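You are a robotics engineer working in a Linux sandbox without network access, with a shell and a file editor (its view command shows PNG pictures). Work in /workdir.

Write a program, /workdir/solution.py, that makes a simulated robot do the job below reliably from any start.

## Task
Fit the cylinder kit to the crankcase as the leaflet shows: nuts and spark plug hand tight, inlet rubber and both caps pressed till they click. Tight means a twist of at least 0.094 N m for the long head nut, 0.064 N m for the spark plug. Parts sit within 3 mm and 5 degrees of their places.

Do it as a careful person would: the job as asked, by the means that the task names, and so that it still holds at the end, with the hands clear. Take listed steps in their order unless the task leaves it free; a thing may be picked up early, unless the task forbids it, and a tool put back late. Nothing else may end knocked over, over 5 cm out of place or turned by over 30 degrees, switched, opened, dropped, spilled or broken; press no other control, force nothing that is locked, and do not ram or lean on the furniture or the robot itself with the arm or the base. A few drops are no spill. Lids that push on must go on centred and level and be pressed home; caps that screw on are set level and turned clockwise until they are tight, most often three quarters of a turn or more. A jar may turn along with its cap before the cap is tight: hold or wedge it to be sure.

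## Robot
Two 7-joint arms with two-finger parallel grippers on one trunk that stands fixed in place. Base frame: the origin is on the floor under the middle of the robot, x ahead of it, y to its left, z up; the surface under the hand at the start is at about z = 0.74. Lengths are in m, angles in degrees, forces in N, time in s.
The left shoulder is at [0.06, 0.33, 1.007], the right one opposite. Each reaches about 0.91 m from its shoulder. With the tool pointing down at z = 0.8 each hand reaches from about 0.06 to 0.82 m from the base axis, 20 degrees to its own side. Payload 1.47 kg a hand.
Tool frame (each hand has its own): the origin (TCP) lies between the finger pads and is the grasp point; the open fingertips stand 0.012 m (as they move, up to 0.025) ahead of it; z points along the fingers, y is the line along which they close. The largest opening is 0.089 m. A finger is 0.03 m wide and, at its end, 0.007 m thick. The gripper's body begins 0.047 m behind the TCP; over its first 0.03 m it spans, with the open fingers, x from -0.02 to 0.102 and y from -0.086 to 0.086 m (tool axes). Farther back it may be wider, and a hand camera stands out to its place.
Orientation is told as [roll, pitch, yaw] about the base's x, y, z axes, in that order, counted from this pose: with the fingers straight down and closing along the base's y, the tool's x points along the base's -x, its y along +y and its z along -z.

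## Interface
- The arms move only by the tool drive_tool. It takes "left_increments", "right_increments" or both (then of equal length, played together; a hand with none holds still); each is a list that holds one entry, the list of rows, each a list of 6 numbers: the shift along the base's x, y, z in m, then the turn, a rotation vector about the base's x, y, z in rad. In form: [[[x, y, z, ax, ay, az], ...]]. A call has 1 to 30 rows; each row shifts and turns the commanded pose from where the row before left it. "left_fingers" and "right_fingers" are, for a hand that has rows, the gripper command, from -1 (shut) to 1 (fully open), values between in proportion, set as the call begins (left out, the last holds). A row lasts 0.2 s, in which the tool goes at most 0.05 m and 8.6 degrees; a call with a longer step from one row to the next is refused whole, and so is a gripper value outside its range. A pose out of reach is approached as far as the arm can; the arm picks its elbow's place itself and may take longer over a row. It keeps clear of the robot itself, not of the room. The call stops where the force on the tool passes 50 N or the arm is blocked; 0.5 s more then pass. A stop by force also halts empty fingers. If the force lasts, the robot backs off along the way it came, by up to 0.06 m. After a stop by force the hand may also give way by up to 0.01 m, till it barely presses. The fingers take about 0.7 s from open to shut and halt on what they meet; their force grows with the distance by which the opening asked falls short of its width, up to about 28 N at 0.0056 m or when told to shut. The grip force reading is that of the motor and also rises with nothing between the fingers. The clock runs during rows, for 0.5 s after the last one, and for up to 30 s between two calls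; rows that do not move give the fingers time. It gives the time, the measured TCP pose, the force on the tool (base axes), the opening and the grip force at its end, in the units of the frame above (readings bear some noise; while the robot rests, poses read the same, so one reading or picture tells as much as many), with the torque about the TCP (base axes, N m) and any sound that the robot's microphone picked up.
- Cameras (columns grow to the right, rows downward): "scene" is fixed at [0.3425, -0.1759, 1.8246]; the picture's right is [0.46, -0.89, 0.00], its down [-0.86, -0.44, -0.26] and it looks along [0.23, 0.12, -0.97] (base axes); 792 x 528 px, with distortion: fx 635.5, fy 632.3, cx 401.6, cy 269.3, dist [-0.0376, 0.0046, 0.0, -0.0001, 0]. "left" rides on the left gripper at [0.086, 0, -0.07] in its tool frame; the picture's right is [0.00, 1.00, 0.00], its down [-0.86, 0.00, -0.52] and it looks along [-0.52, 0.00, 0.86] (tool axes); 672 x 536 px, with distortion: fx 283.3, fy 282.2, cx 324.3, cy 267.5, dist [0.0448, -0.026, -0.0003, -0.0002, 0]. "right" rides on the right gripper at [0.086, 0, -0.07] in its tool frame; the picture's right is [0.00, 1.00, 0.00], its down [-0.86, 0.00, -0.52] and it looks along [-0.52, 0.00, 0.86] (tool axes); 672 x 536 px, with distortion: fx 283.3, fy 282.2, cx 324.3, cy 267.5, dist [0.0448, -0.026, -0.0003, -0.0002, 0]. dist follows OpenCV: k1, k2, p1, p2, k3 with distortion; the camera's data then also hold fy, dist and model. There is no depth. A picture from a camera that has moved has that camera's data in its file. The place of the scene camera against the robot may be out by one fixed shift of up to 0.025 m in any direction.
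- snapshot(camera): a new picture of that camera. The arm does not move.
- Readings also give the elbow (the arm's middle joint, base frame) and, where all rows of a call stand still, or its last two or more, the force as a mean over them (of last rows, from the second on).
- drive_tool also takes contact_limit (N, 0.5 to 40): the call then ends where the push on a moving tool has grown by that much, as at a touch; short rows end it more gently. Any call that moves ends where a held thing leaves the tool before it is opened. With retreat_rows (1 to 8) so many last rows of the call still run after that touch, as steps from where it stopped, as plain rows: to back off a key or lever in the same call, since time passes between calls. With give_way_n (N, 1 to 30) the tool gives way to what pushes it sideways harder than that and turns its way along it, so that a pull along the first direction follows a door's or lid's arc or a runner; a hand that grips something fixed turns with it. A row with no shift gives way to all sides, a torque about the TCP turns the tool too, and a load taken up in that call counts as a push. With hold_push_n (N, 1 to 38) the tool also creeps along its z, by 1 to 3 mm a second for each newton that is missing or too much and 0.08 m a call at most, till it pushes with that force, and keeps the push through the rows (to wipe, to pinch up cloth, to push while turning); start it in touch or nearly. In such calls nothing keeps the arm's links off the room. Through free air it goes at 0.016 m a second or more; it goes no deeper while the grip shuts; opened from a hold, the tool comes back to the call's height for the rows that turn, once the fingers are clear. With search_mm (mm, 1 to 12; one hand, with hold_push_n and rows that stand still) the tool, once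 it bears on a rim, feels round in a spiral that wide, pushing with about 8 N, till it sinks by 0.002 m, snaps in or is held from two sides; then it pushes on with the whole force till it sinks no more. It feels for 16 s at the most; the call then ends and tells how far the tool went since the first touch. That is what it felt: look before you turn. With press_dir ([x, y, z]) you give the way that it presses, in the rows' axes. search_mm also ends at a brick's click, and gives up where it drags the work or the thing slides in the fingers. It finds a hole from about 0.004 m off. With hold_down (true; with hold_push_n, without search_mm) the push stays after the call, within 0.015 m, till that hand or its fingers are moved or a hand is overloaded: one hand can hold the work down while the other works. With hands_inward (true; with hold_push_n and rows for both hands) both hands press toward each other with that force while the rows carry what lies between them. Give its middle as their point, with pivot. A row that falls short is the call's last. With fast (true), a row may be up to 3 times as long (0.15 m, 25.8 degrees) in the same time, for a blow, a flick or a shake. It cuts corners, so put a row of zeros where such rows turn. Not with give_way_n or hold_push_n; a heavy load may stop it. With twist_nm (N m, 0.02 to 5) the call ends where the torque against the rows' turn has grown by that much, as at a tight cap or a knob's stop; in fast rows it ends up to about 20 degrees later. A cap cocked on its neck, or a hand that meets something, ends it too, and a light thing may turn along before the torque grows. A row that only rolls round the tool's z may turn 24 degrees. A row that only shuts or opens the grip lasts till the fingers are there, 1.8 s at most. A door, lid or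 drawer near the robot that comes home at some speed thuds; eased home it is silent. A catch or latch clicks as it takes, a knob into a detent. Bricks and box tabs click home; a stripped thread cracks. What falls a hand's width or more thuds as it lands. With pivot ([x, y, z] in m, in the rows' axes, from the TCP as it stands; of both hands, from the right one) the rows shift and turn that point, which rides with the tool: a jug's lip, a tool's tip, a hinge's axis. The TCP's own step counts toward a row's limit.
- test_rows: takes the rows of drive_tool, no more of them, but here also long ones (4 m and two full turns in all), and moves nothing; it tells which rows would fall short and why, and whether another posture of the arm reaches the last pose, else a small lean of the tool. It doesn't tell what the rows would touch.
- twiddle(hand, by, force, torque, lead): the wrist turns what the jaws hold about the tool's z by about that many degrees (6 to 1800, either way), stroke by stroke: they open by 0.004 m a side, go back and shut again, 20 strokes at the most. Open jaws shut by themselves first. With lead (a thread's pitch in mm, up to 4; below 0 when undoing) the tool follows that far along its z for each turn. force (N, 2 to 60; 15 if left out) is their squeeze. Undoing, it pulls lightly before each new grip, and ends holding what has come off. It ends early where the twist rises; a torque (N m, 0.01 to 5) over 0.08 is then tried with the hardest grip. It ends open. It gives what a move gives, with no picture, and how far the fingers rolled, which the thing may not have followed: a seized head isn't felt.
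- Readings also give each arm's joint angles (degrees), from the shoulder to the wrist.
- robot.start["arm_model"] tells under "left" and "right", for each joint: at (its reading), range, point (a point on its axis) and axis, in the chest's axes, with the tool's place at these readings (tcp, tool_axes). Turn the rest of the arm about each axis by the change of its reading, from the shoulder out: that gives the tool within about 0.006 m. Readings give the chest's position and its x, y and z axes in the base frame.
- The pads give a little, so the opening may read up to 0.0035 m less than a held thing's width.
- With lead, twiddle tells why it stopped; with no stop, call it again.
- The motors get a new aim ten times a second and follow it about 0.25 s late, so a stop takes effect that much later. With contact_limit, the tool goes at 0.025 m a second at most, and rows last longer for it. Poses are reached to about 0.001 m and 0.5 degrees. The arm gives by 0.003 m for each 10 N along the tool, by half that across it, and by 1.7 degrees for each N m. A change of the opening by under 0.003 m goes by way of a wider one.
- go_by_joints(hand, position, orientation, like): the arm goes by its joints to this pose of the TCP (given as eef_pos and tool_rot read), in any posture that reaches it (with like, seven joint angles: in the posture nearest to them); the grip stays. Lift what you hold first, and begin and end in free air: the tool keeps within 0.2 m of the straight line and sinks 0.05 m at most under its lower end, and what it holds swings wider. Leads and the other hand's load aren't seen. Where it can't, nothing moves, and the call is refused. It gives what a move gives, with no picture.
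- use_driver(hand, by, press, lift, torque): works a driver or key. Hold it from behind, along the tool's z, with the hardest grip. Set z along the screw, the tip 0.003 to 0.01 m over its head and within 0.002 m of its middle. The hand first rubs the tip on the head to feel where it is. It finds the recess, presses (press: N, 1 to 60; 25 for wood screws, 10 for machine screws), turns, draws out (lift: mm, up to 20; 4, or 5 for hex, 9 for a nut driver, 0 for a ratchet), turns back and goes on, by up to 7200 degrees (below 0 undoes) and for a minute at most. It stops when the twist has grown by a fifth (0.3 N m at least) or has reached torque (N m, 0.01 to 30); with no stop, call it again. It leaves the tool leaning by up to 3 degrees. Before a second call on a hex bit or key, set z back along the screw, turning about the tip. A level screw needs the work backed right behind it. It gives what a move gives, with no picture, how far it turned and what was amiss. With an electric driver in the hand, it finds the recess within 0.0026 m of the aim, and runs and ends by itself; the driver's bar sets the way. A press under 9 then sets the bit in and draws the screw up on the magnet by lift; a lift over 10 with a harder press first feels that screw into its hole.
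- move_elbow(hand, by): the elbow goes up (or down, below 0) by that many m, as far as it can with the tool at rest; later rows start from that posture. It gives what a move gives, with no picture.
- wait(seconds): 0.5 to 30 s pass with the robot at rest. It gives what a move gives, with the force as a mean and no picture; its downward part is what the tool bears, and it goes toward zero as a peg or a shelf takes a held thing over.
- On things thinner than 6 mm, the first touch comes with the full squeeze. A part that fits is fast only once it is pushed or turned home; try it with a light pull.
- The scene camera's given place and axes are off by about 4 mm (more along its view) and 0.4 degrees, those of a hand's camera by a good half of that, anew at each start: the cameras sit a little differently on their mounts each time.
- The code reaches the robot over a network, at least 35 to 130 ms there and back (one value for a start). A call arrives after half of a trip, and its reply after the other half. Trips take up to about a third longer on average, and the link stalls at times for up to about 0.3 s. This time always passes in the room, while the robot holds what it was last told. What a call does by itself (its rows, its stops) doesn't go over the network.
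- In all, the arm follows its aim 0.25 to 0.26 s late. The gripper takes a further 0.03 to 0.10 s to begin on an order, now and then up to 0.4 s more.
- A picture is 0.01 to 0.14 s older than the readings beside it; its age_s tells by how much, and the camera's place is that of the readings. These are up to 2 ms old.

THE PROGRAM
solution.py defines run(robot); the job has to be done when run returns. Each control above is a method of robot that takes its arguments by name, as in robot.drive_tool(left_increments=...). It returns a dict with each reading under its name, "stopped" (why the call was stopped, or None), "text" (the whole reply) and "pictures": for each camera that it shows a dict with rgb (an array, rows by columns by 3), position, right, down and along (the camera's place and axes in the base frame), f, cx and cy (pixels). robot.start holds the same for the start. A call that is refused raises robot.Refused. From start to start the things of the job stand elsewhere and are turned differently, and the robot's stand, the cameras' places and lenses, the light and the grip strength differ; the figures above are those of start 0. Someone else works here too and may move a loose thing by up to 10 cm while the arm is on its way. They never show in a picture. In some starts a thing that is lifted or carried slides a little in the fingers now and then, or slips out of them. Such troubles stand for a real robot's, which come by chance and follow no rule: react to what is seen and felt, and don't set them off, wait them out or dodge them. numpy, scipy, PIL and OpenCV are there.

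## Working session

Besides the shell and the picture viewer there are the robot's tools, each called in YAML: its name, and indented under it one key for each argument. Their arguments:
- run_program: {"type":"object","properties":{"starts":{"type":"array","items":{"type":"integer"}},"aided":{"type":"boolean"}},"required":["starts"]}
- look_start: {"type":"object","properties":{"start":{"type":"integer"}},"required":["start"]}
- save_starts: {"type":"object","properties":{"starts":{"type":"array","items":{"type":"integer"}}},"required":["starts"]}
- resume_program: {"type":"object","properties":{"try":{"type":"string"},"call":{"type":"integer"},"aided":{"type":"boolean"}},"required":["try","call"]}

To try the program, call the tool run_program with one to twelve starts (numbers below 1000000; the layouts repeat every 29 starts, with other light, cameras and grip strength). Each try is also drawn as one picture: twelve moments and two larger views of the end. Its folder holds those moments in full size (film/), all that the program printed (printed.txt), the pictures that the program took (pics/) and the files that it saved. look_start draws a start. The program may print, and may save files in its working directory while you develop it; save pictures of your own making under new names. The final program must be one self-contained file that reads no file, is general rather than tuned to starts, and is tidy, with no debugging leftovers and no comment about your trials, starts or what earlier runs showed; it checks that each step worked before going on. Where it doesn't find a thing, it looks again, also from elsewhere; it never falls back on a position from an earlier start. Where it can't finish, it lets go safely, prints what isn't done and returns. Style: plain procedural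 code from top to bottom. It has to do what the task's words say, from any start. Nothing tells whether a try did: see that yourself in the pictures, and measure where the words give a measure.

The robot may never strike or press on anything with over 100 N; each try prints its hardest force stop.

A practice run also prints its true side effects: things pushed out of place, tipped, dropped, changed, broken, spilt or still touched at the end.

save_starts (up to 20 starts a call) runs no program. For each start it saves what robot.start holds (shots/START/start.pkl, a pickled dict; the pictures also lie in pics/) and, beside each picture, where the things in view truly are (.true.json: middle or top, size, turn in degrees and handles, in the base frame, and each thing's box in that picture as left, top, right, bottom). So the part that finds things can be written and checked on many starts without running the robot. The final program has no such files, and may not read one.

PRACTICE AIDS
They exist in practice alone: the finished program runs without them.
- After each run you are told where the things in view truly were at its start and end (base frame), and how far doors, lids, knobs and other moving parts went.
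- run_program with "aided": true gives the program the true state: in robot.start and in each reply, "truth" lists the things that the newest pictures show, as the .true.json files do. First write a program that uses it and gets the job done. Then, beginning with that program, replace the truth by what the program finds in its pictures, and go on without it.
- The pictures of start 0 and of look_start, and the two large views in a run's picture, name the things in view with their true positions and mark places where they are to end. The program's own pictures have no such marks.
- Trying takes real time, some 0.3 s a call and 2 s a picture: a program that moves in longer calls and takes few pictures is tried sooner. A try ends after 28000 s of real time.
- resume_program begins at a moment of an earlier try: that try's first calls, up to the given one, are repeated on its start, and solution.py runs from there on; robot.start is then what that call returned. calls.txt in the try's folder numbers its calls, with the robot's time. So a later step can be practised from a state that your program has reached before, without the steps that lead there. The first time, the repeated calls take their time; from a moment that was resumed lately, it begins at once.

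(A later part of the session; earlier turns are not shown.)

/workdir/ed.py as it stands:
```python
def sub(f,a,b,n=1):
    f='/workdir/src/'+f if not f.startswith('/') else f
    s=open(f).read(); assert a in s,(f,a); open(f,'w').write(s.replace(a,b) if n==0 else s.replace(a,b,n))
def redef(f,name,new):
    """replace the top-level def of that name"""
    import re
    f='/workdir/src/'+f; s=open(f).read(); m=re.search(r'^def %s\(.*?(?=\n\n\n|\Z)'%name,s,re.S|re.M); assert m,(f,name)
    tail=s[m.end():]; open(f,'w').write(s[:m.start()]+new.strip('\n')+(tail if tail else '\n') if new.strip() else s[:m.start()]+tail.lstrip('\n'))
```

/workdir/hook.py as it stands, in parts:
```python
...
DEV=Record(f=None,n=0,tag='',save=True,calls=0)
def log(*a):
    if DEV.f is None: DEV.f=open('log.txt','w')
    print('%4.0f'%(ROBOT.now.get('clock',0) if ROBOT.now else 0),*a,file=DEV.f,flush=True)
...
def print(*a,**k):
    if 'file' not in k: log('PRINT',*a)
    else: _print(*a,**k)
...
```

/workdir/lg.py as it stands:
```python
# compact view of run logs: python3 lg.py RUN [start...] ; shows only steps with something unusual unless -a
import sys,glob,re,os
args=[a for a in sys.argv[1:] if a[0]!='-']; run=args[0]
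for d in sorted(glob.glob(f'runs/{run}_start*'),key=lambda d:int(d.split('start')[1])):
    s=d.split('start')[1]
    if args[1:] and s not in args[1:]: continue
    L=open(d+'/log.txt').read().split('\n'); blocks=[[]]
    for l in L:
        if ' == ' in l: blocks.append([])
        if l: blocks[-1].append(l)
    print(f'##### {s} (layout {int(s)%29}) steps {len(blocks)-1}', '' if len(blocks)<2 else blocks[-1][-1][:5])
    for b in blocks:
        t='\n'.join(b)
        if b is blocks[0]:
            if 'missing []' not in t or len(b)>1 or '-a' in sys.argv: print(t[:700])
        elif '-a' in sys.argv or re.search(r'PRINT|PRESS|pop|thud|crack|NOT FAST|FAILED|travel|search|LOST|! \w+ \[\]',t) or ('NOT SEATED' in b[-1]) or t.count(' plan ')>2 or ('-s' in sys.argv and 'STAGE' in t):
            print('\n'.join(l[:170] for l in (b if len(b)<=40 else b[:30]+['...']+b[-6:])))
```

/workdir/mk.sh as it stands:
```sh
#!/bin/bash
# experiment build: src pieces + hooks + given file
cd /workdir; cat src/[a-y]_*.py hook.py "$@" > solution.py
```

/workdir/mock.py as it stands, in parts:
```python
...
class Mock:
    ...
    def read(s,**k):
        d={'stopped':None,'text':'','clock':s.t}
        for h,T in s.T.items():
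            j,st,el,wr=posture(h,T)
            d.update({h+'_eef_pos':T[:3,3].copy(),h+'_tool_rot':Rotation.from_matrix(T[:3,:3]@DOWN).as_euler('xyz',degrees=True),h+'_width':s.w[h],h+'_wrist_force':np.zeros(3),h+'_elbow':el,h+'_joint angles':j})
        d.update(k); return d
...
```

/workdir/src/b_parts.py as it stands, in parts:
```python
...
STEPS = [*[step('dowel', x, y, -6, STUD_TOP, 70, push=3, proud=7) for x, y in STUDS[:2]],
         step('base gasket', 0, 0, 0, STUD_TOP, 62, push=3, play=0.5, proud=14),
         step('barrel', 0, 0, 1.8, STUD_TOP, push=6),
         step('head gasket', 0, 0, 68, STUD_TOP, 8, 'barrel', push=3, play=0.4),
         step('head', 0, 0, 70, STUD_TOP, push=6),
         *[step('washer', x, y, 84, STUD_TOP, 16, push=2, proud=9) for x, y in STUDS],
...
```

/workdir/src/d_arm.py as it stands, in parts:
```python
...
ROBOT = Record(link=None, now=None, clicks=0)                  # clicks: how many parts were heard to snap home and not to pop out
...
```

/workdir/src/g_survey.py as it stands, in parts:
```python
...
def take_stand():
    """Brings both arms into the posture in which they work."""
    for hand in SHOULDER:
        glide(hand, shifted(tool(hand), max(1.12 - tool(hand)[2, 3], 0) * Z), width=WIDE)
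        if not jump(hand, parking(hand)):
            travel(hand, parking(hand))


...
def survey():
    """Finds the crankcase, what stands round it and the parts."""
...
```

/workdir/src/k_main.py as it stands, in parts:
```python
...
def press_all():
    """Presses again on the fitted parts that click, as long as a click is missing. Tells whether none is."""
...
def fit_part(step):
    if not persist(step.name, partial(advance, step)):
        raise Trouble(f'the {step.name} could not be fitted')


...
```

```bash
cd /workdir; export OMP_NUM_THREADS=1 OPENBLAS_NUM_THREADS=1; cat > x14.py <<'E'

# ---- experiment: the inlet stack alone
STEPS[:]=STEPS[16:]
STEPS[1].clicks,STEPS[2].clicks=1,2
DEV.limit=11*60
def run(robot):
    ROBOT.link,ROBOT.now=robot,robot.start
    take_stand(); survey()
    for step in STEPS: fit_part(step)
    log('END clicks',ROBOT.clicks,press_all())
E
./mk.sh x14.py
```

```text
(no output)
```

run_program:
  starts: [150,123,126,142]

```text
start 150: the program ran to its end; ended at 369 s after 208 calls; force stops 0; side effects: none; picture: runs/036_start150/film.png
truly, at the start (base frame, m): crankcase stand middle [0.633, 0.097, 0.833], turned -86.0 degrees; hollow dowel middle [0.506, 0.399, 0.757], turned -36.0 degrees; hollow dowel middle [0.607, 0.495, 0.748], turned -100.0 degrees; green base gasket middle [0.557, 0.303, 0.758], turned -90.0 degrees; cylinder barrel middle [0.668, 0.275, 0.791], turned 80.0 degrees; copper head gasket middle [0.607, 0.417, 0.758], turned -90.0 degrees; cylinder head middle [0.789, -0.195, 0.758], turned -52.0 degrees; head washer middle [0.495, -0.06, 0.758], turned -90.0 degrees; head washer middle [0.495, -0.102, 0.758], turned -90.0 degrees; head washer middle [0.495, -0.144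, 0.758], turned -90.0 degrees; head washer middle [0.495, -0.186, 0.758], turned -90.0 degrees; reed valve block middle [0.724, 0.383, 0.76], turned -16.0 degrees; long head nut middle [0.757, 0.154, 0.753], turned -1.0 degrees; long head nut middle [0.492, 0.017, 0.753], turned 170.0 degrees; long head nut middle [0.517, -0.283, 0.753], turned -106.0 degrees; long head nut middle [0.421, -0.082, 0.753], turned 0.0 degrees
truly, at the end (base frame, m): crankcase stand middle [0.633, 0.097, 0.833], turned -86.0 degrees; hollow dowel middle [0.506, 0.399, 0.757], turned -36.0 degrees; hollow dowel middle [0.607, 0.495, 0.748], turned -100.0 degrees; green base gasket middle [0.557, 0.303, 0.758], turned -90.0 degrees; cylinder barrel middle [0.668, 0.275, 0.791], turned 80.0 degrees; copper head gasket middle [0.607, 0.417, 0.758], turned -90.0 degrees; cylinder head middle [0.789, -0.195, 0.758], turned -52.0 degrees; head washer middle [0.495, -0.06, 0.758], turned -90.0 degrees; head washer middle [0.495, -0.102, 0.758], turned -90.0 degrees; head washer middle [0.495, -0.144, 0.758], turned -90.0 degrees; head washer middle [0.495, -0.186, 0.758], turned -90.0 degrees; reed valve block middle [0.638, 0.042, 0.808], turned 94.0 degrees; long head nut middle [0.757, 0.154, 0.753], turned -1.0 degrees; long head nut middle [0.492, 0.017, 0.753], turned 170.0 degrees; long head nut middle [0.421, -0.082, 0.753], turned 0.0 degrees; spark plug middle [0.642, -0.3, 0.772], turned 37.0 degrees

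start 123: the program ran to its end; ended at 277 s after 151 calls; force stops 0; side effects: none; picture: runs/036_start123/film.png
truly, at the start (base frame, m): crankcase stand middle [0.648, 0.097, 0.833], turned -78.0 degrees; hollow dowel middle [0.643, 0.524, 0.748], turned 84.0 degrees; hollow dowel middle [0.796, 0.434, 0.748], turned 109.0 degrees; green base gasket middle [0.468, 0.31, 0.758], turned -90.0 degrees; cylinder barrel middle [0.462, 0.173, 0.782], turned -63.0 degrees; copper head gasket middle [0.518, 0.424, 0.758], turned -90.0 degrees; cylinder head middle [0.588, -0.091, 0.768], turned 179.0 degrees; head washer middle [0.445, -0.06, 0.758], turned -90.0 degrees; head washer middle [0.445, -0.102, 0.758], turned -90.0 degrees; head washer middle [0.445, -0.144, 0.758], turned -90.0 degrees; head washer middle [0.445, -0.186, 0.758], turned -90.0 degrees; reed valve block middle [0.433, 0.435, 0.765], turned -121.0 degrees; long head nut middle [0.612, -0.284, 0.753], turned -133.0 degrees; long head nut middle [0.38, -0.033, 0.753], turned -61.0 degrees; long head nut middle [0.524, 0.057, 0.753], turned 176.0 degrees; long head nut middle [0.47, 0.03, 0.753], turned -134.0 degrees
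truly, at the end (base frame, m): crankcase stand middle [0.648, 0.097, 0.833], turned -78.0 degrees; hollow dowel middle [0.643, 0.524, 0.748], turned 84.0 degrees; hollow dowel middle [0.796, 0.434, 0.748], turned 109.0 degrees; green base gasket middle [0.468, 0.31, 0.758], turned -90.0 degrees; cylinder barrel middle [0.462, 0.173, 0.782], turned -63.0 degrees; copper head gasket middle [0.518, 0.424, 0.758], turned -90.0 degrees; cylinder head middle [0.588, -0.091, 0.768], turned 179.0 degrees; head washer middle [0.445, -0.06, 0.758], turned -90.0 degrees; head washer middle [0.445, -0.102, 0.758], turned -90.0 degrees; reed valve block middle [0.66, 0.044, 0.808], turned 102.0 degrees; long head nut middle [0.612, -0.284, 0.753], turned -133.0 degrees; long head nut middle [0.38, -0.033, 0.753], turned -61.0 degrees; long head nut middle [0.524, 0.057, 0.753], turned 176.0 degrees; long head nut middle [0.47, 0.03, 0.753], turned -134.0 degrees; spark plug middle [0.512, -0.124, 0.781], turned 116.0 degrees; red plug cap middle [0.413, 0.052, 0.765], turned -63.0 degrees

start 126: the program ran to its end; ended at 316 s after 187 calls; force stops 0; side effects: none; picture: runs/036_start126/film.png
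truly, at the start (base frame, m): crankcase stand middle [0.43, 0.122, 0.833], turned 2.0 degrees; hollow dowel middle [0.358, 0.246, 0.748], turned -128.0 degrees; hollow dowel middle [0.614, 0.464, 0.757], turned 166.0 degrees; green base gasket middle [0.418, 0.31, 0.758], turned -90.0 degrees; cylinder barrel middle [0.616, 0.278, 0.791], turned -169.0 degrees; copper head gasket middle [0.468, 0.424, 0.758], turned -90.0 degrees; cylinder head middle [0.7, -0.229, 0.753], turned -114.0 degrees; head washer middle [0.395, -0.06, 0.758], turned -90.0 degrees; head washer middle [0.395, -0.102, 0.758], turned -90.0 degrees; head washer middle [0.395, -0.144, 0.758], turned -90.0 degrees; head washer middle [0.395, -0.186, 0.758], turned -90.0 degrees; reed valve block middle [0.556, 0.503, 0.758], turned 45.0 degrees; long head nut middle [0.331, -0.121, 0.753], turned -150.0 degrees; long head nut middle [0.489, -0.033, 0.762], turned 101.0 degrees; long head nut middle [0.563, 0.109, 0.753], turned -171.0 degrees; long head nut middle [0.364, -0.018, 0.753], turned -127.0 degrees
truly, at the end (base frame, m): crankcase stand middle [0.43, 0.122, 0.833], turned 2.0 degrees; hollow dowel middle [0.358, 0.246, 0.748], turned -128.0 degrees; hollow dowel middle [0.614, 0.464, 0.757], turned 166.0 degrees; green base gasket middle [0.418, 0.31, 0.758], turned -90.0 degrees; cylinder barrel middle [0.616, 0.278, 0.791], turned -170.0 degrees; copper head gasket middle [0.468, 0.424, 0.758], turned -90.0 degrees; cylinder head middle [0.7, -0.229, 0.753], turned -114.0 degrees; head washer middle [0.395, -0.06, 0.758], turned -90.0 degrees; head washer middle [0.395, -0.102, 0.758], turned -90.0 degrees; head washer middle [0.395, -0.144, 0.758], turned -90.0 degrees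; head washer middle [0.395, -0.186, 0.758], turned -90.0 degrees; reed valve block middle [0.484, 0.124, 0.808], turned 1.0 degrees; long head nut middle [0.331, -0.121, 0.753], turned -150.0 degrees; long head nut middle [0.489, -0.033, 0.762], turned 101.0 degrees; long head nut middle [0.563, 0.109, 0.753], turned -171.0 degrees; long head nut middle [0.364, -0.018, 0.753], turned -127.0 degrees

start 142: the program ran to its end; ended at 308 s after 185 calls; force stops 0; side effects: none; picture: runs/036_start142/film.png
truly, at the start (base frame, m): crankcase stand middle [0.349, 0.019, 0.833], turned 74.0 degrees; hollow dowel middle [0.286, 0.164, 0.748], turned 125.0 degrees; hollow dowel middle [0.525, 0.143, 0.748], turned 29.0 degrees; green base gasket middle [0.368, 0.21, 0.758], turned -90.0 degrees; cylinder barrel middle [0.627, 0.311, 0.784], turned 121.0 degrees; copper head gasket middle [0.418, 0.324, 0.758], turned -90.0 degrees; cylinder head middle [0.538, -0.151, 0.767], turned -90.0 degrees; head washer middle [0.345, -0.16, 0.758], turned -90.0 degrees; head washer middle [0.345, -0.202, 0.758], turned -90.0 degrees; head washer middle [0.345, -0.244, 0.758], turned -90.0 degrees; head washer middle [0.345, -0.286, 0.758], turned -90.0 degrees; reed valve block middle [0.34, 0.413, 0.758], turned -122.0 degrees; long head nut middle [0.586, -0.083, 0.753], turned -103.0 degrees; long head nut middle [0.558, -0.012, 0.753], turned 59.0 degrees; long head nut middle [0.617, -0.004, 0.753], turned 81.0 degrees; long head nut middle [0.603, -0.315, 0.753], turned 82.0 degrees
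truly, at the end (base frame, m): crankcase stand middle [0.349, 0.019, 0.833], turned 74.0 degrees; hollow dowel middle [0.286, 0.164, 0.748], turned 125.0 degrees; hollow dowel middle [0.525, 0.143, 0.748], turned 29.0 degrees; green base gasket middle [0.368, 0.21, 0.758], turned -90.0 degrees; cylinder barrel middle [0.627, 0.311, 0.784], turned 121.0 degrees; copper head gasket middle [0.418, 0.324, 0.758], turned -90.0 degrees; cylinder head middle [0.538, -0.151, 0.767], turned -90.0 degrees; head washer middle [0.345, -0.16, 0.758], turned -90.0 degrees; head washer middle [0.345, -0.202, 0.758], turned -90.0 degrees; head washer middle [0.345, -0.244, 0.758], turned -90.0 degrees; head washer middle [0.345, -0.286, 0.758], turned -90.0 degrees; reed valve block middle [0.364, 0.071, 0.808], turned 74.0 degrees; long head nut middle [0.586, -0.083, 0.753], turned -103.0 degrees; long head nut middle [0.558, -0.012, 0.753], turned 59.0 degrees; long head nut middle [0.617, -0.004, 0.753], turned 81.0 degrees; long head nut middle [0.603, -0.315, 0.753], turned 82.0 degrees
```

```bash
cd /workdir; python3 lg.py 036 -a | cut -c1-150
```

```text
##### 123 (layout 7) steps 3  277 
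 104 survey crank 0.69 leafl 0.83 left  0.59 right 0.61 | cap 78 cap 63 bloc 69 rubb 60 barr 70 head 60 wash 60 wash 58 wash 55 wash 53 gask 73 gask 6
 104 == 0 reed block call 66
 143   look  block l #22 was 0.69 now 0.68 [432.8 435.  773.5] y59 t0.0 moved [-0.3 -0.1 -0.3] 
 143   plan l hold 0 cost 0.6 tilt 0>0 rise 0
 156   take #23 still 0.75 w 38.0 shift [ 0.2 -0.1  0.1] off [0.4 0.3 0.1]
 168    lower 6 STOP [-0.7  0.5 24.9] F [-0.3  0.5  1. ]
 173    feel [0.5 0.1 0.8] F [0.1 0.1 0.6] it sank and bears again, or is held from
 176   sight #25 n1 0.76 [0.2 0.3 0.5] tilt 0.5 ok
 176 == 1 inlet rubber call 94
 189   look rubber l #27 was 0.60 now 0.59 [714.3 325.2 748.6] y106 t23.0 moved [-0.1  0.1 -0.1] 
 189   plan l hold 38 cost 1.6 tilt 18>35 rise 0
 208   take #28 still 0.46 w 28.7 shift [ 0. -0. -0.] off [0.6 0.6 0. ]
 220    lower 6 STOP [-0.5 -0.4  4.9] F [-0.2 -0.2 -0.7]
 223    ! drive_tool ['heard: snap'] 
 223    bear 6 dz -4.0 [-1.5 -1.2  0.9] F [-0.1 -0.7  5.4] clicks 1
 226   sight #30 n1 0.59 [-0.1 -0.1  0.5] tilt 0.3 ok
 226 == 2 inlet cap call 119
 238   look et cap r #32 was 0.63 now 0.80 [ 400.6 -218.6  745.4] y17 t17.1 moved [ 0.3  0.  -0.2] 
 238   plan r hold 1 cost 1.1 tilt 2>15 rise 0
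 252   take #33 still 0.68 w 34.9 shift [-0.1 -0.1 -0.1] off [-0.9  0.2 -0.1]
 264    lower 5  [-0.  -0.3  5.9] F [0.3 0.6 0.5]
 267    lower 8 STOP [ 0.5 -0.1  0.5] F [-0.1  0.2  1.5]
 269    bear 6 dz -0.5 [0.7 0.2 0. ] F [-0.6 -0.9  5.7] clicks 1
 271    bear 9 dz -0.1 [ 0.8  0.1 -0.1] F [0.8 0.  8.5] clicks 1
 273    ! drive_tool ['heard: snap'] 
 273    bear 12 dz -3.4 [ 0.3  0.2 -3.5] F [-0.9 -0.6 11.4] clicks 2
 277   sight #35 n1 0.64 [-0.1 -0.4  0.1] tilt 1.8 ok
 277 END clicks 2 True
##### 126 (layout 10) steps 3  316 
 104 survey crank 0.71 leafl 0.35 left  0.58 right 0.68 | cap 76 cap 73 rubb 65 bloc 53 barr 67 head 47 wash 64 wash 62 wash 56 wash 55 gask 68 gask 6
 104 == 0 reed block call 69
 144   look  block l #22 was 0.53 now 0.67 [561.2 508.3 761.1] y45 t66.8 moved [-0.3 -0.5 -0.2] 
 144   plan l hold (90, -8) cost 7.3 tilt 8>59 STAGE [504.  -82.  773.2] y-135 t0.0
 161   take #23 still 0.63 w 38.0 shift [ 0.3 -0.3  0.5] off [-0.3  0.1  0.2]
 168   load #24 SLID [-1.5  0.   4.5  5.5] w 38.0
 176    lower 8 STOP 
 189   look  block l #26 was 1.00 now 0.70 [506.2 -79.5 773.5] y45 t0.0 moved [ 2.6  2.9 -1.7] 
 189   plan l hold 0 cost 0.6 tilt 0>0 rise 0
 204   take #27 still 0.77 w 38.0 shift [ 0.2 -0.   0. ] off [-0.3  0.5 -0.2]
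 215    lower 6  [-0.6 -0.1 21.6] F [ 1.4  1.  -0.8]
 216    lower 6  [-0.5 -0.3 16.2] F [ 3.4 -0.1  0.1]
 221    lower 19 STOP [-0.6  0.1  0.6] F [-0.7  0.7  0.3]
 224   sight #29 n1 0.78 [-0.4  0.2  0.6] tilt 0.6 ok
 224 == 1 inlet rubber call 124
 234   look rubber l #31 was 0.65 now 0.60 [501.6 269.2 755.8] y25 t0.0 moved [-0.2  0.2 -0.2] 
 234   plan l hold 1 cost 0.0 tilt 0>0 rise 0
 249   take #32 still 0.57 w 28.0 shift [ 0.1 -0.2  0. ] off [0.  0.2 0. ]
 258    lower 7  [ 0.4 -0.2  1.8] F [ 0.4 -0.8  1.2]
 260    ! drive_tool ['heard: snap'] stopped in row 5 (left hand): the force on the tool changed by as much as was asked; the commanded pose now li
 260    lower 4 STOP [ 0.4 -0.4  0.6] F [ 0.9 -0.2  0.8]
 263   sight #34 n1 0.45 [-0.1 -0.   0.9] tilt 1.8 ok
 263 == 2 inlet cap call 153
 276   look et cap r #36 was 0.76 now 0.82 [ 527.9 -313.3  740.1] y1 t0.0 moved [ 0.4 -0.3 -0.4] 
 276   plan r hold 0 cost 0.6 tilt 0>0 rise 0
 290   take #37 still 0.77 w 34.7 shift [0.1 0.  0.1] off [-0.6  0.3 -0. ]
 303    lower 6  [-0.1 -0.7  5.6] F [-0.2  0.2  0.4]
 305    lower 8  [0.4 0.4 1.3] F [-0.6  0.2  4.5]
 308    bear 6 dz 0.0 [0.6 0.4 1.3] F [ 0.1 -0.2  4.4] clicks 1
 310    bear 9 dz -0.1 [0.5 0.3 1.2] F [0.1 0.3 7.8] clicks 1
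 312    ! drive_tool ['heard: snap'] 
 312    bear 12 dz -1.1 [ 0.5 -0.   0.1] F [-0.6 -1.2 12.8] clicks 2
 316   sight #39 n1 0.62 [ 0.3 -0.5  0.7] tilt 2.9 ok
 316 END clicks 2 True
##### 142 (layout 26) steps 3  308 
 102 survey crank 0.69 leafl 0.81 left  0.63 right 0.56 | cap 77 cap 72 rubb 60 bloc 57 barr 74 head 61 wash 84 wash 80 wash 77 wash 62 gask 76 gask 6
 102 == 0 reed block call 69
 141   look  block l #22 was 0.57 now 0.62 [343.6 419.7 761.9] y58 t66.8 moved [0.5 0.  0.6] 
 141   plan l hold (90, -8) cost 8.6 tilt 8>59 STAGE [480.  -38.  764.5] y-120 t0.0
 158   take #23 still 0.51 w 38.1 shift [ 0.1  0.  -0.1] off [ 0.1 -0.1 -0.1]
 173    lower 8 STOP 
 186   look  block l #26 was 1.00 now 0.56 [479.4 -38.3 764.5] y60 t0.0 moved [-0.4  0.2 -0.9] 
 186   plan l hold 0 cost 0.6 tilt 0>0 rise 0
 201   take #27 still 0.70 w 37.6 shift [0.4 0.1 0.2] off [ 0.9 -0.3  0.1]
 210    lower 7 STOP [ 0.4  0.5 24.5] F [ 0.2 -0.2 -0.1]
 216    feel [-0.1 -0.3  0.5] F [-0.7  0.3  0.5] it sank and bears again, or is held from
 219   sight #29 n1 0.71 [0.1 0.  0.2] tilt 0.2 ok
 219 == 1 inlet rubber call 122
 229   look rubber l #31 was 0.60 now 0.59 [600.1 113.2 747.2] y155 t0.0 moved [0.1 0.1 0.2] 
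 229   plan l hold 11 cost 0.0 tilt 0>0 rise 0
 242   take #32 still 0.56 w 27.7 shift [-0.1 -0.1 -0. ] off [-0.8  0.2  0.2]
 254    lower 6 STOP [-0.5 -1.4  5.4] F [0.1 1.4 0.3]
 256    ! drive_tool ['heard: snap'] 
 256    bear 6 dz -4.8 [-0.5  0.1  0.6] F [0.2 0.4 4.3] clicks 1
 260   sight #34 n1 0.57 [ 0.4 -0.3  0.4] tilt 0.4 ok
 260 == 2 inlet cap call 151
 274   look et cap r #36 was 0.77 now 0.46 [ 514.5 -331.1  749. ] y3 t0.0 moved [-0.5 -0.3 -0.4] 
 274   plan r hold 0 cost 0.6 tilt 0>0 rise 0
 285   take #37 still 0.61 w 34.5 shift [0.2 0.1 0.1] off [ 1.  -0.1  0.2]
 296    lower 5  [ 0.2 -0.5  6.4] F [-0.3  1.8 -0.1]
 299    lower 9 STOP [-0.1  0.2  1.4] F [ 0.3 -0.1  1.8]
 301    bear 6 dz -0.1 [0.4 0.3 1.3] F [-0.4  0.7  7.3] clicks 1
 303    bear 9 dz -0.1 [0.5 0.5 1.2] F [-0.3  0.6  9. ] clicks 1
 305    ! drive_tool ['heard: snap'] 
 305    bear 12 dz -1.0 [0.2 0.8 0.2] F [ 0.8  0.5 11.5] clicks 2
 308   sight #39 n1 0.66 [0.  0.3 0.5] tilt 0.1 ok
 308 END clicks 2 True
##### 150 (layout 5) steps 3  369 
 104 survey crank 0.69 leafl 0.85 left  0.54 right 0.69 | cap 73 cap 69 rubb 58 bloc 48 barr 71 head 49 wash 79 wash 69 wash 68 wash 65 gask 71 gask 7
 104 == 0 reed block call 66
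 146   look  block l #22 was 0.48 now 0.46 [721.8 376.3 764.5] y-16 t54.7 moved [-0.4  0.  -0.6] 
 146   plan l hold (270, 18) cost 6.0 tilt 18>37 STAGE [492.  122.  764.5] y0 t0.0
 163   take #23 still 0.62 w 45.9 shift [ 0.3 -0.1  0. ] off [0.6 0.7 0.1]
 165    ! drive_tool [] stopped in row 6 (left hand): the held thing left the tool; the commanded pose is now the measured one
 165    travel left [492. 137. 822.] miss [-227.3 -226.6 -170.2  -54.2    7.7   14.5] elbow off 26 [ 14.  36. -17.  66.  -7.  74.  76.] [  3.  35.   0
 165 PRINT reed block: the part slipped from the fingers; trying again
 165    not holding: w 39.4 grip 0.0
 165    not holding: w 39.4 grip 0.0
 165    not holding: w 39.4 grip 0.0
 180   search near views 24 27 missing []
 192   look  block l #29 was 0.61 now 0.64 [719.1 396.7 764.5] y93 t54.7 moved [-0.2 -0.2 -0.1] 
 192   plan l hold (90, 0) cost 7.0 tilt 0>55 STAGE [592.  -82.  772.9] y105 t0.0
 208   take #30 still 0.74 w 46.3 shift [-0.1  0.1  0.1] off [0.3 1.  0. ]
 224    lower 8 STOP 
 242   look  block r #33 was 1.00 now 0.80 [591.8 -82.  773.5] y105 t0.0 moved [-0.  -0.1  0.3] 
 242   plan r hold 0 cost 0.7 tilt 0>0 rise 0
 254   take #34 still 0.55 w 38.2 shift [-0.1 -0.   0. ] off [ 0.5  0.  -0.1]
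 263    lower 6  [ 1.3 -0.5 22.2] F [-0.1  0.   0. ]
 264    lower 7  [ 0.8  0.2 15.7] F [ 1.3  0.1 -0.9]
 268    lower 18 STOP [-0.  -0.3  1.3] F [-1.1  0.8  0.3]
 272   sight #36 n1 0.65 [-0.1 -0.1  0.3] tilt 0.2 ok
 272 == 1 inlet rubber call 147
 287   look rubber l #38 was 0.58 now 0.57 [492.9 220.1 746.8] y17 t0.0 moved [-0.3  0.9 -0.4] 
 287   plan l hold 11 cost 0.0 tilt 0>0 rise 0
 300   take #39 still 0.55 w 28.1 shift [ 0.2 -0.3  0. ] off [ 0.2  0.3 -0. ]
 306   load #40 SLID [ 0.3  0.2  4.8 -0.1] w 28.1
 312    lower 6  [0.4 0.6 2.1] F [0.  0.1 0.5]
 314    ! drive_tool ['heard: snap'] 
 314    lower 5  [0.1 0.2 0.7] F [-2.6  0.5  5.4]
 318   sight #41 n1 0.62 [-0.2 -0.6  1.2] tilt 0.3 ok
 318 == 2 inlet cap call 176
 331   look et cap r #43 was 0.69 now 0.77 [ 448.1 -239.7  744.6] y-1 t15.5 moved [1.  0.1 0.2] 
 331   plan r hold 1 cost 1.0 tilt 1>15 rise 0
 343   take #44 still 0.77 w 34.9 shift [-0.1 -0.1 -0.2] off [0.1 0.2 0. ]
 356    lower 6  [-0.  -0.1  5.9] F [ 0.   0.3 -0.1]
 359    lower 8 STOP [0.3 0.2 1.8] F [-1.   0.7  0.8]
 361    bear 6 dz -0.4 [0.6 0.8 1.4] F [-0.3 -0.8  6.6] clicks 1
 363    bear 9 dz -0.8 [0.7 0.7 0.6] F [-1.2 -0.2  9.9] clicks 1
 366    ! drive_tool ['heard: snap'] 
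 366    bear 12 dz -1.8 [ 0.3  0.8 -1.2] F [ 0.3 -0.6 11.2] clicks 2
 369   sight #46 n1 0.58 [-0.2  0.1  1.1] tilt 0.7 ok
 369 END clicks 2 True
```

```bash
cd /workdir; cat /tmp/pa.txt; python3 -m pyflakes --version 2>&1 | head -1; python3 - <<'E'
import ast,re,glob
src='\n\n'.join(open(f).read() for f in sorted(glob.glob('src/[a-y]_*.py')))
t=ast.parse(src)
names=[n.name for n in t.body if isinstance(n,(ast.FunctionDef,ast.ClassDef))]
for n in t.body:
    if isinstance(n,ast.Assign):
        for x in ast.walk(n.targets[0]):
            if isinstance(x,ast.Name): names.append(x.id)
    if isinstance(n,(ast.ImportFrom,ast.Import)): names+=[a.asname or a.name for a in n.names]
for n in names:
    if len(re.findall(r'\b%s\b'%n,src))<2: print('unused',n)
for f in ast.walk(t):
    if isinstance(f,ast.FunctionDef):
        st={x.id for x in ast.walk(f) if isinstance(x,ast.Name) and isinstance(x.ctx,ast.Store)}|{a.arg for a in f.args.args}
        ld={x.id for x in ast.walk(f) if isinstance(x,ast.Name) and isinstance(x.ctx,ast.Load)}
        if st-ld-{'_'}: print(f.name,st-ld)
print(max(len(l) for l in src.split('\n')), sum(len(l)>125 for l in src.split('\n')))
E
```

```text
135 L19 63s dow:L17.1*>L9.6*/35,55^19 plu:R2.9>L0.9 blo:L14.3*>L5.2/37,30>R1.5/15,15^3 rub:L4.5/4,35>R1.5/15,15
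110 L23 21s gas:[reed block]L3.1>L2.3^32 nut:R3.3/15,15>L1.1 nut:R4.7/30,30>L0.5 plu:R2.5>L0.5
115 L28 68s dow:L17.1*>L9.8*/35,55^19 nut:R16.0*>R9.3*/55,35>R0.5
119 L3 52s nut:L3.3/15,15>R0.5 plu:R17.2*>L5.0/28,55>R0.5 blo:L4.1>R2.1/15,15^3
113 L26 16s blo:L7.9*/8,59>R1.3/15,15^3
100 L13 37s 
python3.13: No module named pyflakes
unused wrap
131 8
```

```bash
cd /workdir; export OMP_NUM_THREADS=1 OPENBLAS_NUM_THREADS=1; python3 - <<'E'
from ed import *
redef('a_geom.py','wrap','')
E
grep -n "wrap(" hook.py | grep -v "_wrap" ; sed -n 55,66p src/a_geom.py; ./mk.sh; python3 -c "
import runpy; g=runpy.run_path('solution.py'); print(len(g['STEPS']))"; rm -rf src_bak6; cp -r src src_bak6
```

```text
    spin = Rotation.from_matrix(T[:3, :3] @ start[:3, :3].T).as_rotvec()
    return np.r_[T[:3, 3] - start[:3, 3], spin]


def angle(a, b):
    return np.degrees(np.arccos(np.clip(dot(unit(a), unit(b)), -1, 1)))


def heading(v):
    return np.degrees(np.arctan2(v[..., 1], v[..., 0]))


19
```

run_program:
  starts: [127,112,105,128]

```text
start 127: the program ran to its end; ended at 1823 s after 760 calls; force stops 0; side effects: none; picture: runs/037_start127/film.png
truly, at the start (base frame, m): crankcase stand middle [0.563, 0.012, 0.833], turned -90.0 degrees; hollow dowel middle [0.442, 0.04, 0.748], turned -51.0 degrees; hollow dowel middle [0.799, 0.317, 0.748], turned -79.0 degrees; green base gasket middle [0.46, 0.207, 0.758], turned -89.0 degrees; cylinder barrel middle [0.656, 0.194, 0.791], turned -124.0 degrees; copper head gasket middle [0.507, 0.322, 0.758], turned -89.0 degrees; cylinder head middle [0.568, -0.157, 0.766], turned -105.0 degrees; head washer middle [0.445, -0.16, 0.758], turned -90.0 degrees; head washer middle [0.445, -0.202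, 0.758], turned -90.0 degrees; head washer middle [0.445, -0.244, 0.758], turned -90.0 degrees; head washer middle [0.445, -0.286, 0.758], turned -90.0 degrees; reed valve block middle [0.532, 0.194, 0.765], turned -98.0 degrees; long head nut middle [0.378, -0.31, 0.753], turned -51.0 degrees; long head nut middle [0.456, -0.428, 0.753], turned 83.0 degrees; long head nut middle [0.404, 0.0, 0.753], turned -62.0 degrees; long head nut middle [0.378, -0.276, 0.753], turned -66.0 degrees
truly, at the end (base frame, m): crankcase stand middle [0.563, 0.012, 0.833], turned -90.0 degrees; green base gasket middle [0.563, 0.04, 0.833], turned 0.0 degrees; cylinder barrel middle [0.553, 0.04, 0.861], turned -91.0 degrees; cylinder head middle [0.563, 0.039, 0.914], turned -89.0 degrees; reed valve block middle [0.562, -0.042, 0.808], turned 90.0 degrees; long head nut middle [0.586, 0.063, 0.931], turned 112.0 degrees; long head nut middle [0.586, 0.017, 0.931], turned -137.0 degrees; long head nut middle [0.54, 0.063, 0.931], turned 5.0 degrees; long head nut middle [0.54, 0.017, 0.931], turned 147.0 degrees; spark plug middle [0.563, 0.039, 0.948], turned 169.0 degrees; red plug cap middle [0.563, 0.039, 0.976], turned 87.0 degrees; inlet rubber middle [0.563, -0.042, 0.838], turned 90.0 degrees; yellow dust cap middle [0.563, -0.042, 0.855], turned 161.0 degrees

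start 112: the program ran to its end; ended at 2110 s after 939 calls; force stops 0; side effects: none; picture: runs/037_start112/film.png
truly, at the start (base frame, m): crankcase stand middle [0.486, 0.142, 0.833], turned -179.0 degrees; hollow dowel middle [0.682, 0.278, 0.757], turned -60.0 degrees; hollow dowel middle [0.359, 0.415, 0.748], turned 89.0 degrees; green base gasket middle [0.476, 0.33, 0.758], turned -97.0 degrees; cylinder barrel middle [0.675, 0.357, 0.791], turned -2.0 degrees; copper head gasket middle [0.54, 0.437, 0.758], turned -97.0 degrees; cylinder head middle [0.673, -0.072, 0.766], turned 73.0 degrees; head washer middle [0.468, -0.051, 0.758], turned -94.0 degrees; head washer middle [0.465, -0.093, 0.758], turned -94.0 degrees; head washer middle [0.463, -0.134, 0.758], turned -94.0 degrees; head washer middle [0.46, -0.176, 0.758], turned -94.0 degrees; reed valve block middle [0.682, 0.115, 0.756], turned 175.0 degrees; long head nut middle [0.429, 0.03, 0.753], turned 90.0 degrees; long head nut middle [0.488, -0.219, 0.762], turned 59.0 degrees; long head nut middle [0.589, -0.068, 0.762], turned -99.0 degrees; long head nut middle [0.51, -0.327, 0.753], turned -129.0 degrees
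truly, at the end (base frame, m): crankcase stand middle [0.486, 0.142, 0.833], turned -179.0 degrees; green base gasket middle [0.514, 0.142, 0.833], turned 1.0 degrees; cylinder barrel middle [0.514, 0.151, 0.861], turned -179.0 degrees; cylinder head middle [0.514, 0.142, 0.914], turned -179.0 degrees; reed valve block middle [0.433, 0.142, 0.808], turned -179.0 degrees; long head nut middle [0.492, 0.119, 0.929], turned -155.0 degrees; long head nut middle [0.538, 0.12, 0.931], turned 56.0 degrees; long head nut middle [0.537, 0.166, 0.931], turned -40.0 degrees; long head nut middle [0.491, 0.165, 0.931], turned 63.0 degrees; spark plug middle [0.514, 0.142, 0.948], turned -44.0 degrees; red plug cap middle [0.514, 0.142, 0.976], turned -126.0 degrees; inlet rubber middle [0.432, 0.141, 0.838], turned 1.0 degrees; yellow dust cap middle [0.432, 0.141, 0.855], turned 95.0 degrees

start 105: the program ran to its end; ended at 1851 s after 776 calls; force stops 0; side effects: none; picture: runs/037_start105/film.png
truly, at the start (base frame, m): crankcase stand middle [0.463, -0.044, 0.833], turned -86.0 degrees; hollow dowel middle [0.329, 0.305, 0.748], turned -12.0 degrees; hollow dowel middle [0.339, 0.254, 0.748], turned 40.0 degrees; green base gasket middle [0.418, 0.16, 0.758], turned -90.0 degrees; cylinder barrel middle [0.601, 0.128, 0.791], turned 96.0 degrees; copper head gasket middle [0.468, 0.274, 0.758], turned -90.0 degrees; cylinder head middle [0.615, -0.244, 0.767], turned 40.0 degrees; head washer middle [0.395, -0.21, 0.758], turned -90.0 degrees; head washer middle [0.395, -0.252, 0.758], turned -90.0 degrees; head washer middle [0.395, -0.294, 0.758], turned -90.0 degrees; head washer middle [0.395, -0.336, 0.758], turned -90.0 degrees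; reed valve block middle [0.345, 0.133, 0.756], turned -61.0 degrees; long head nut middle [0.347, -0.351, 0.746], turned -85.0 degrees; long head nut middle [0.643, -0.039, 0.753], turned -69.0 degrees; long head nut middle [0.461, -0.252, 0.762], turned -13.0 degrees; long head nut middle [0.52, -0.325, 0.762], turned 119.0 degrees
truly, at the end (base frame, m): crankcase stand middle [0.463, -0.044, 0.833], turned -86.0 degrees; green base gasket middle [0.461, -0.016, 0.833], turned -176.0 degrees; cylinder barrel middle [0.452, -0.017, 0.861], turned -86.0 degrees; cylinder head middle [0.461, -0.016, 0.914], turned 94.0 degrees; reed valve block middle [0.467, -0.098, 0.808], turned 94.0 degrees; long head nut middle [0.483, 0.009, 0.931], turned 41.0 degrees; long head nut middle [0.486, -0.037, 0.931], turned -67.0 degrees; long head nut middle [0.437, 0.006, 0.931], turned 81.0 degrees; long head nut middle [0.44, -0.04, 0.931], turned -129.0 degrees; spark plug middle [0.461, -0.016, 0.948], turned -105.0 degrees; red plug cap middle [0.461, -0.016, 0.976], turned 101.0 degrees; inlet rubber middle [0.466, -0.098, 0.838], turned -86.0 degrees; yellow dust cap middle [0.466, -0.098, 0.855], turned -47.0 degrees

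start 128: the program ran to its end; ended at 1970 s after 844 calls; force stops 0; side effects: none; picture: runs/037_start128/film.png
truly, at the start (base frame, m): crankcase stand middle [0.532, 0.004, 0.833], turned -167.0 degrees; hollow dowel middle [0.491, 0.292, 0.757], turned -57.0 degrees; hollow dowel middle [0.437, 0.407, 0.748], turned 31.0 degrees; green base gasket middle [0.534, 0.242, 0.758], turned -91.0 degrees; cylinder barrel middle [0.655, 0.247, 0.791], turned -91.0 degrees; copper head gasket middle [0.587, 0.355, 0.758], turned -91.0 degrees; cylinder head middle [0.762, -0.353, 0.759], turned 114.0 degrees; head washer middle [0.495, -0.16, 0.758], turned -90.0 degrees; head washer middle [0.495, -0.202, 0.758], turned -90.0 degrees; head washer middle [0.495, -0.244, 0.758], turned -90.0 degrees; head washer middle [0.495, -0.286, 0.758], turned -90.0 degrees; reed valve block middle [0.43, 0.336, 0.756], turned -180.0 degrees; long head nut middle [0.498, -0.37, 0.746], turned 180.0 degrees; long head nut middle [0.717, -0.188, 0.762], turned 108.0 degrees; long head nut middle [0.423, -0.249, 0.753], turned 167.0 degrees; long head nut middle [0.441, -0.336, 0.746], turned -142.0 degrees
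truly, at the end (base frame, m): crankcase stand middle [0.532, 0.004, 0.833], turned -167.0 degrees; green base gasket middle [0.56, 0.01, 0.833], turned -167.0 degrees; cylinder barrel middle [0.558, 0.019, 0.861], turned -168.0 degrees; cylinder head middle [0.56, 0.01, 0.914], turned -168.0 degrees; reed valve block middle [0.479, -0.008, 0.808], turned 13.0 degrees; long head nut middle [0.532, 0.027, 0.931], turned 2.0 degrees; long head nut middle [0.542, -0.018, 0.931], turned -83.0 degrees; long head nut middle [0.577, 0.037, 0.931], turned -43.0 degrees; long head nut middle [0.587, -0.007, 0.931], turned -131.0 degrees; spark plug middle [0.56, 0.01, 0.948], turned -46.0 degrees; red plug cap middle [0.56, 0.01, 0.976], turned -110.0 degrees; inlet rubber middle [0.48, -0.008, 0.838], turned 13.0 degrees; yellow dust cap middle [0.48, -0.008, 0.855], turned -169.0 degrees
```

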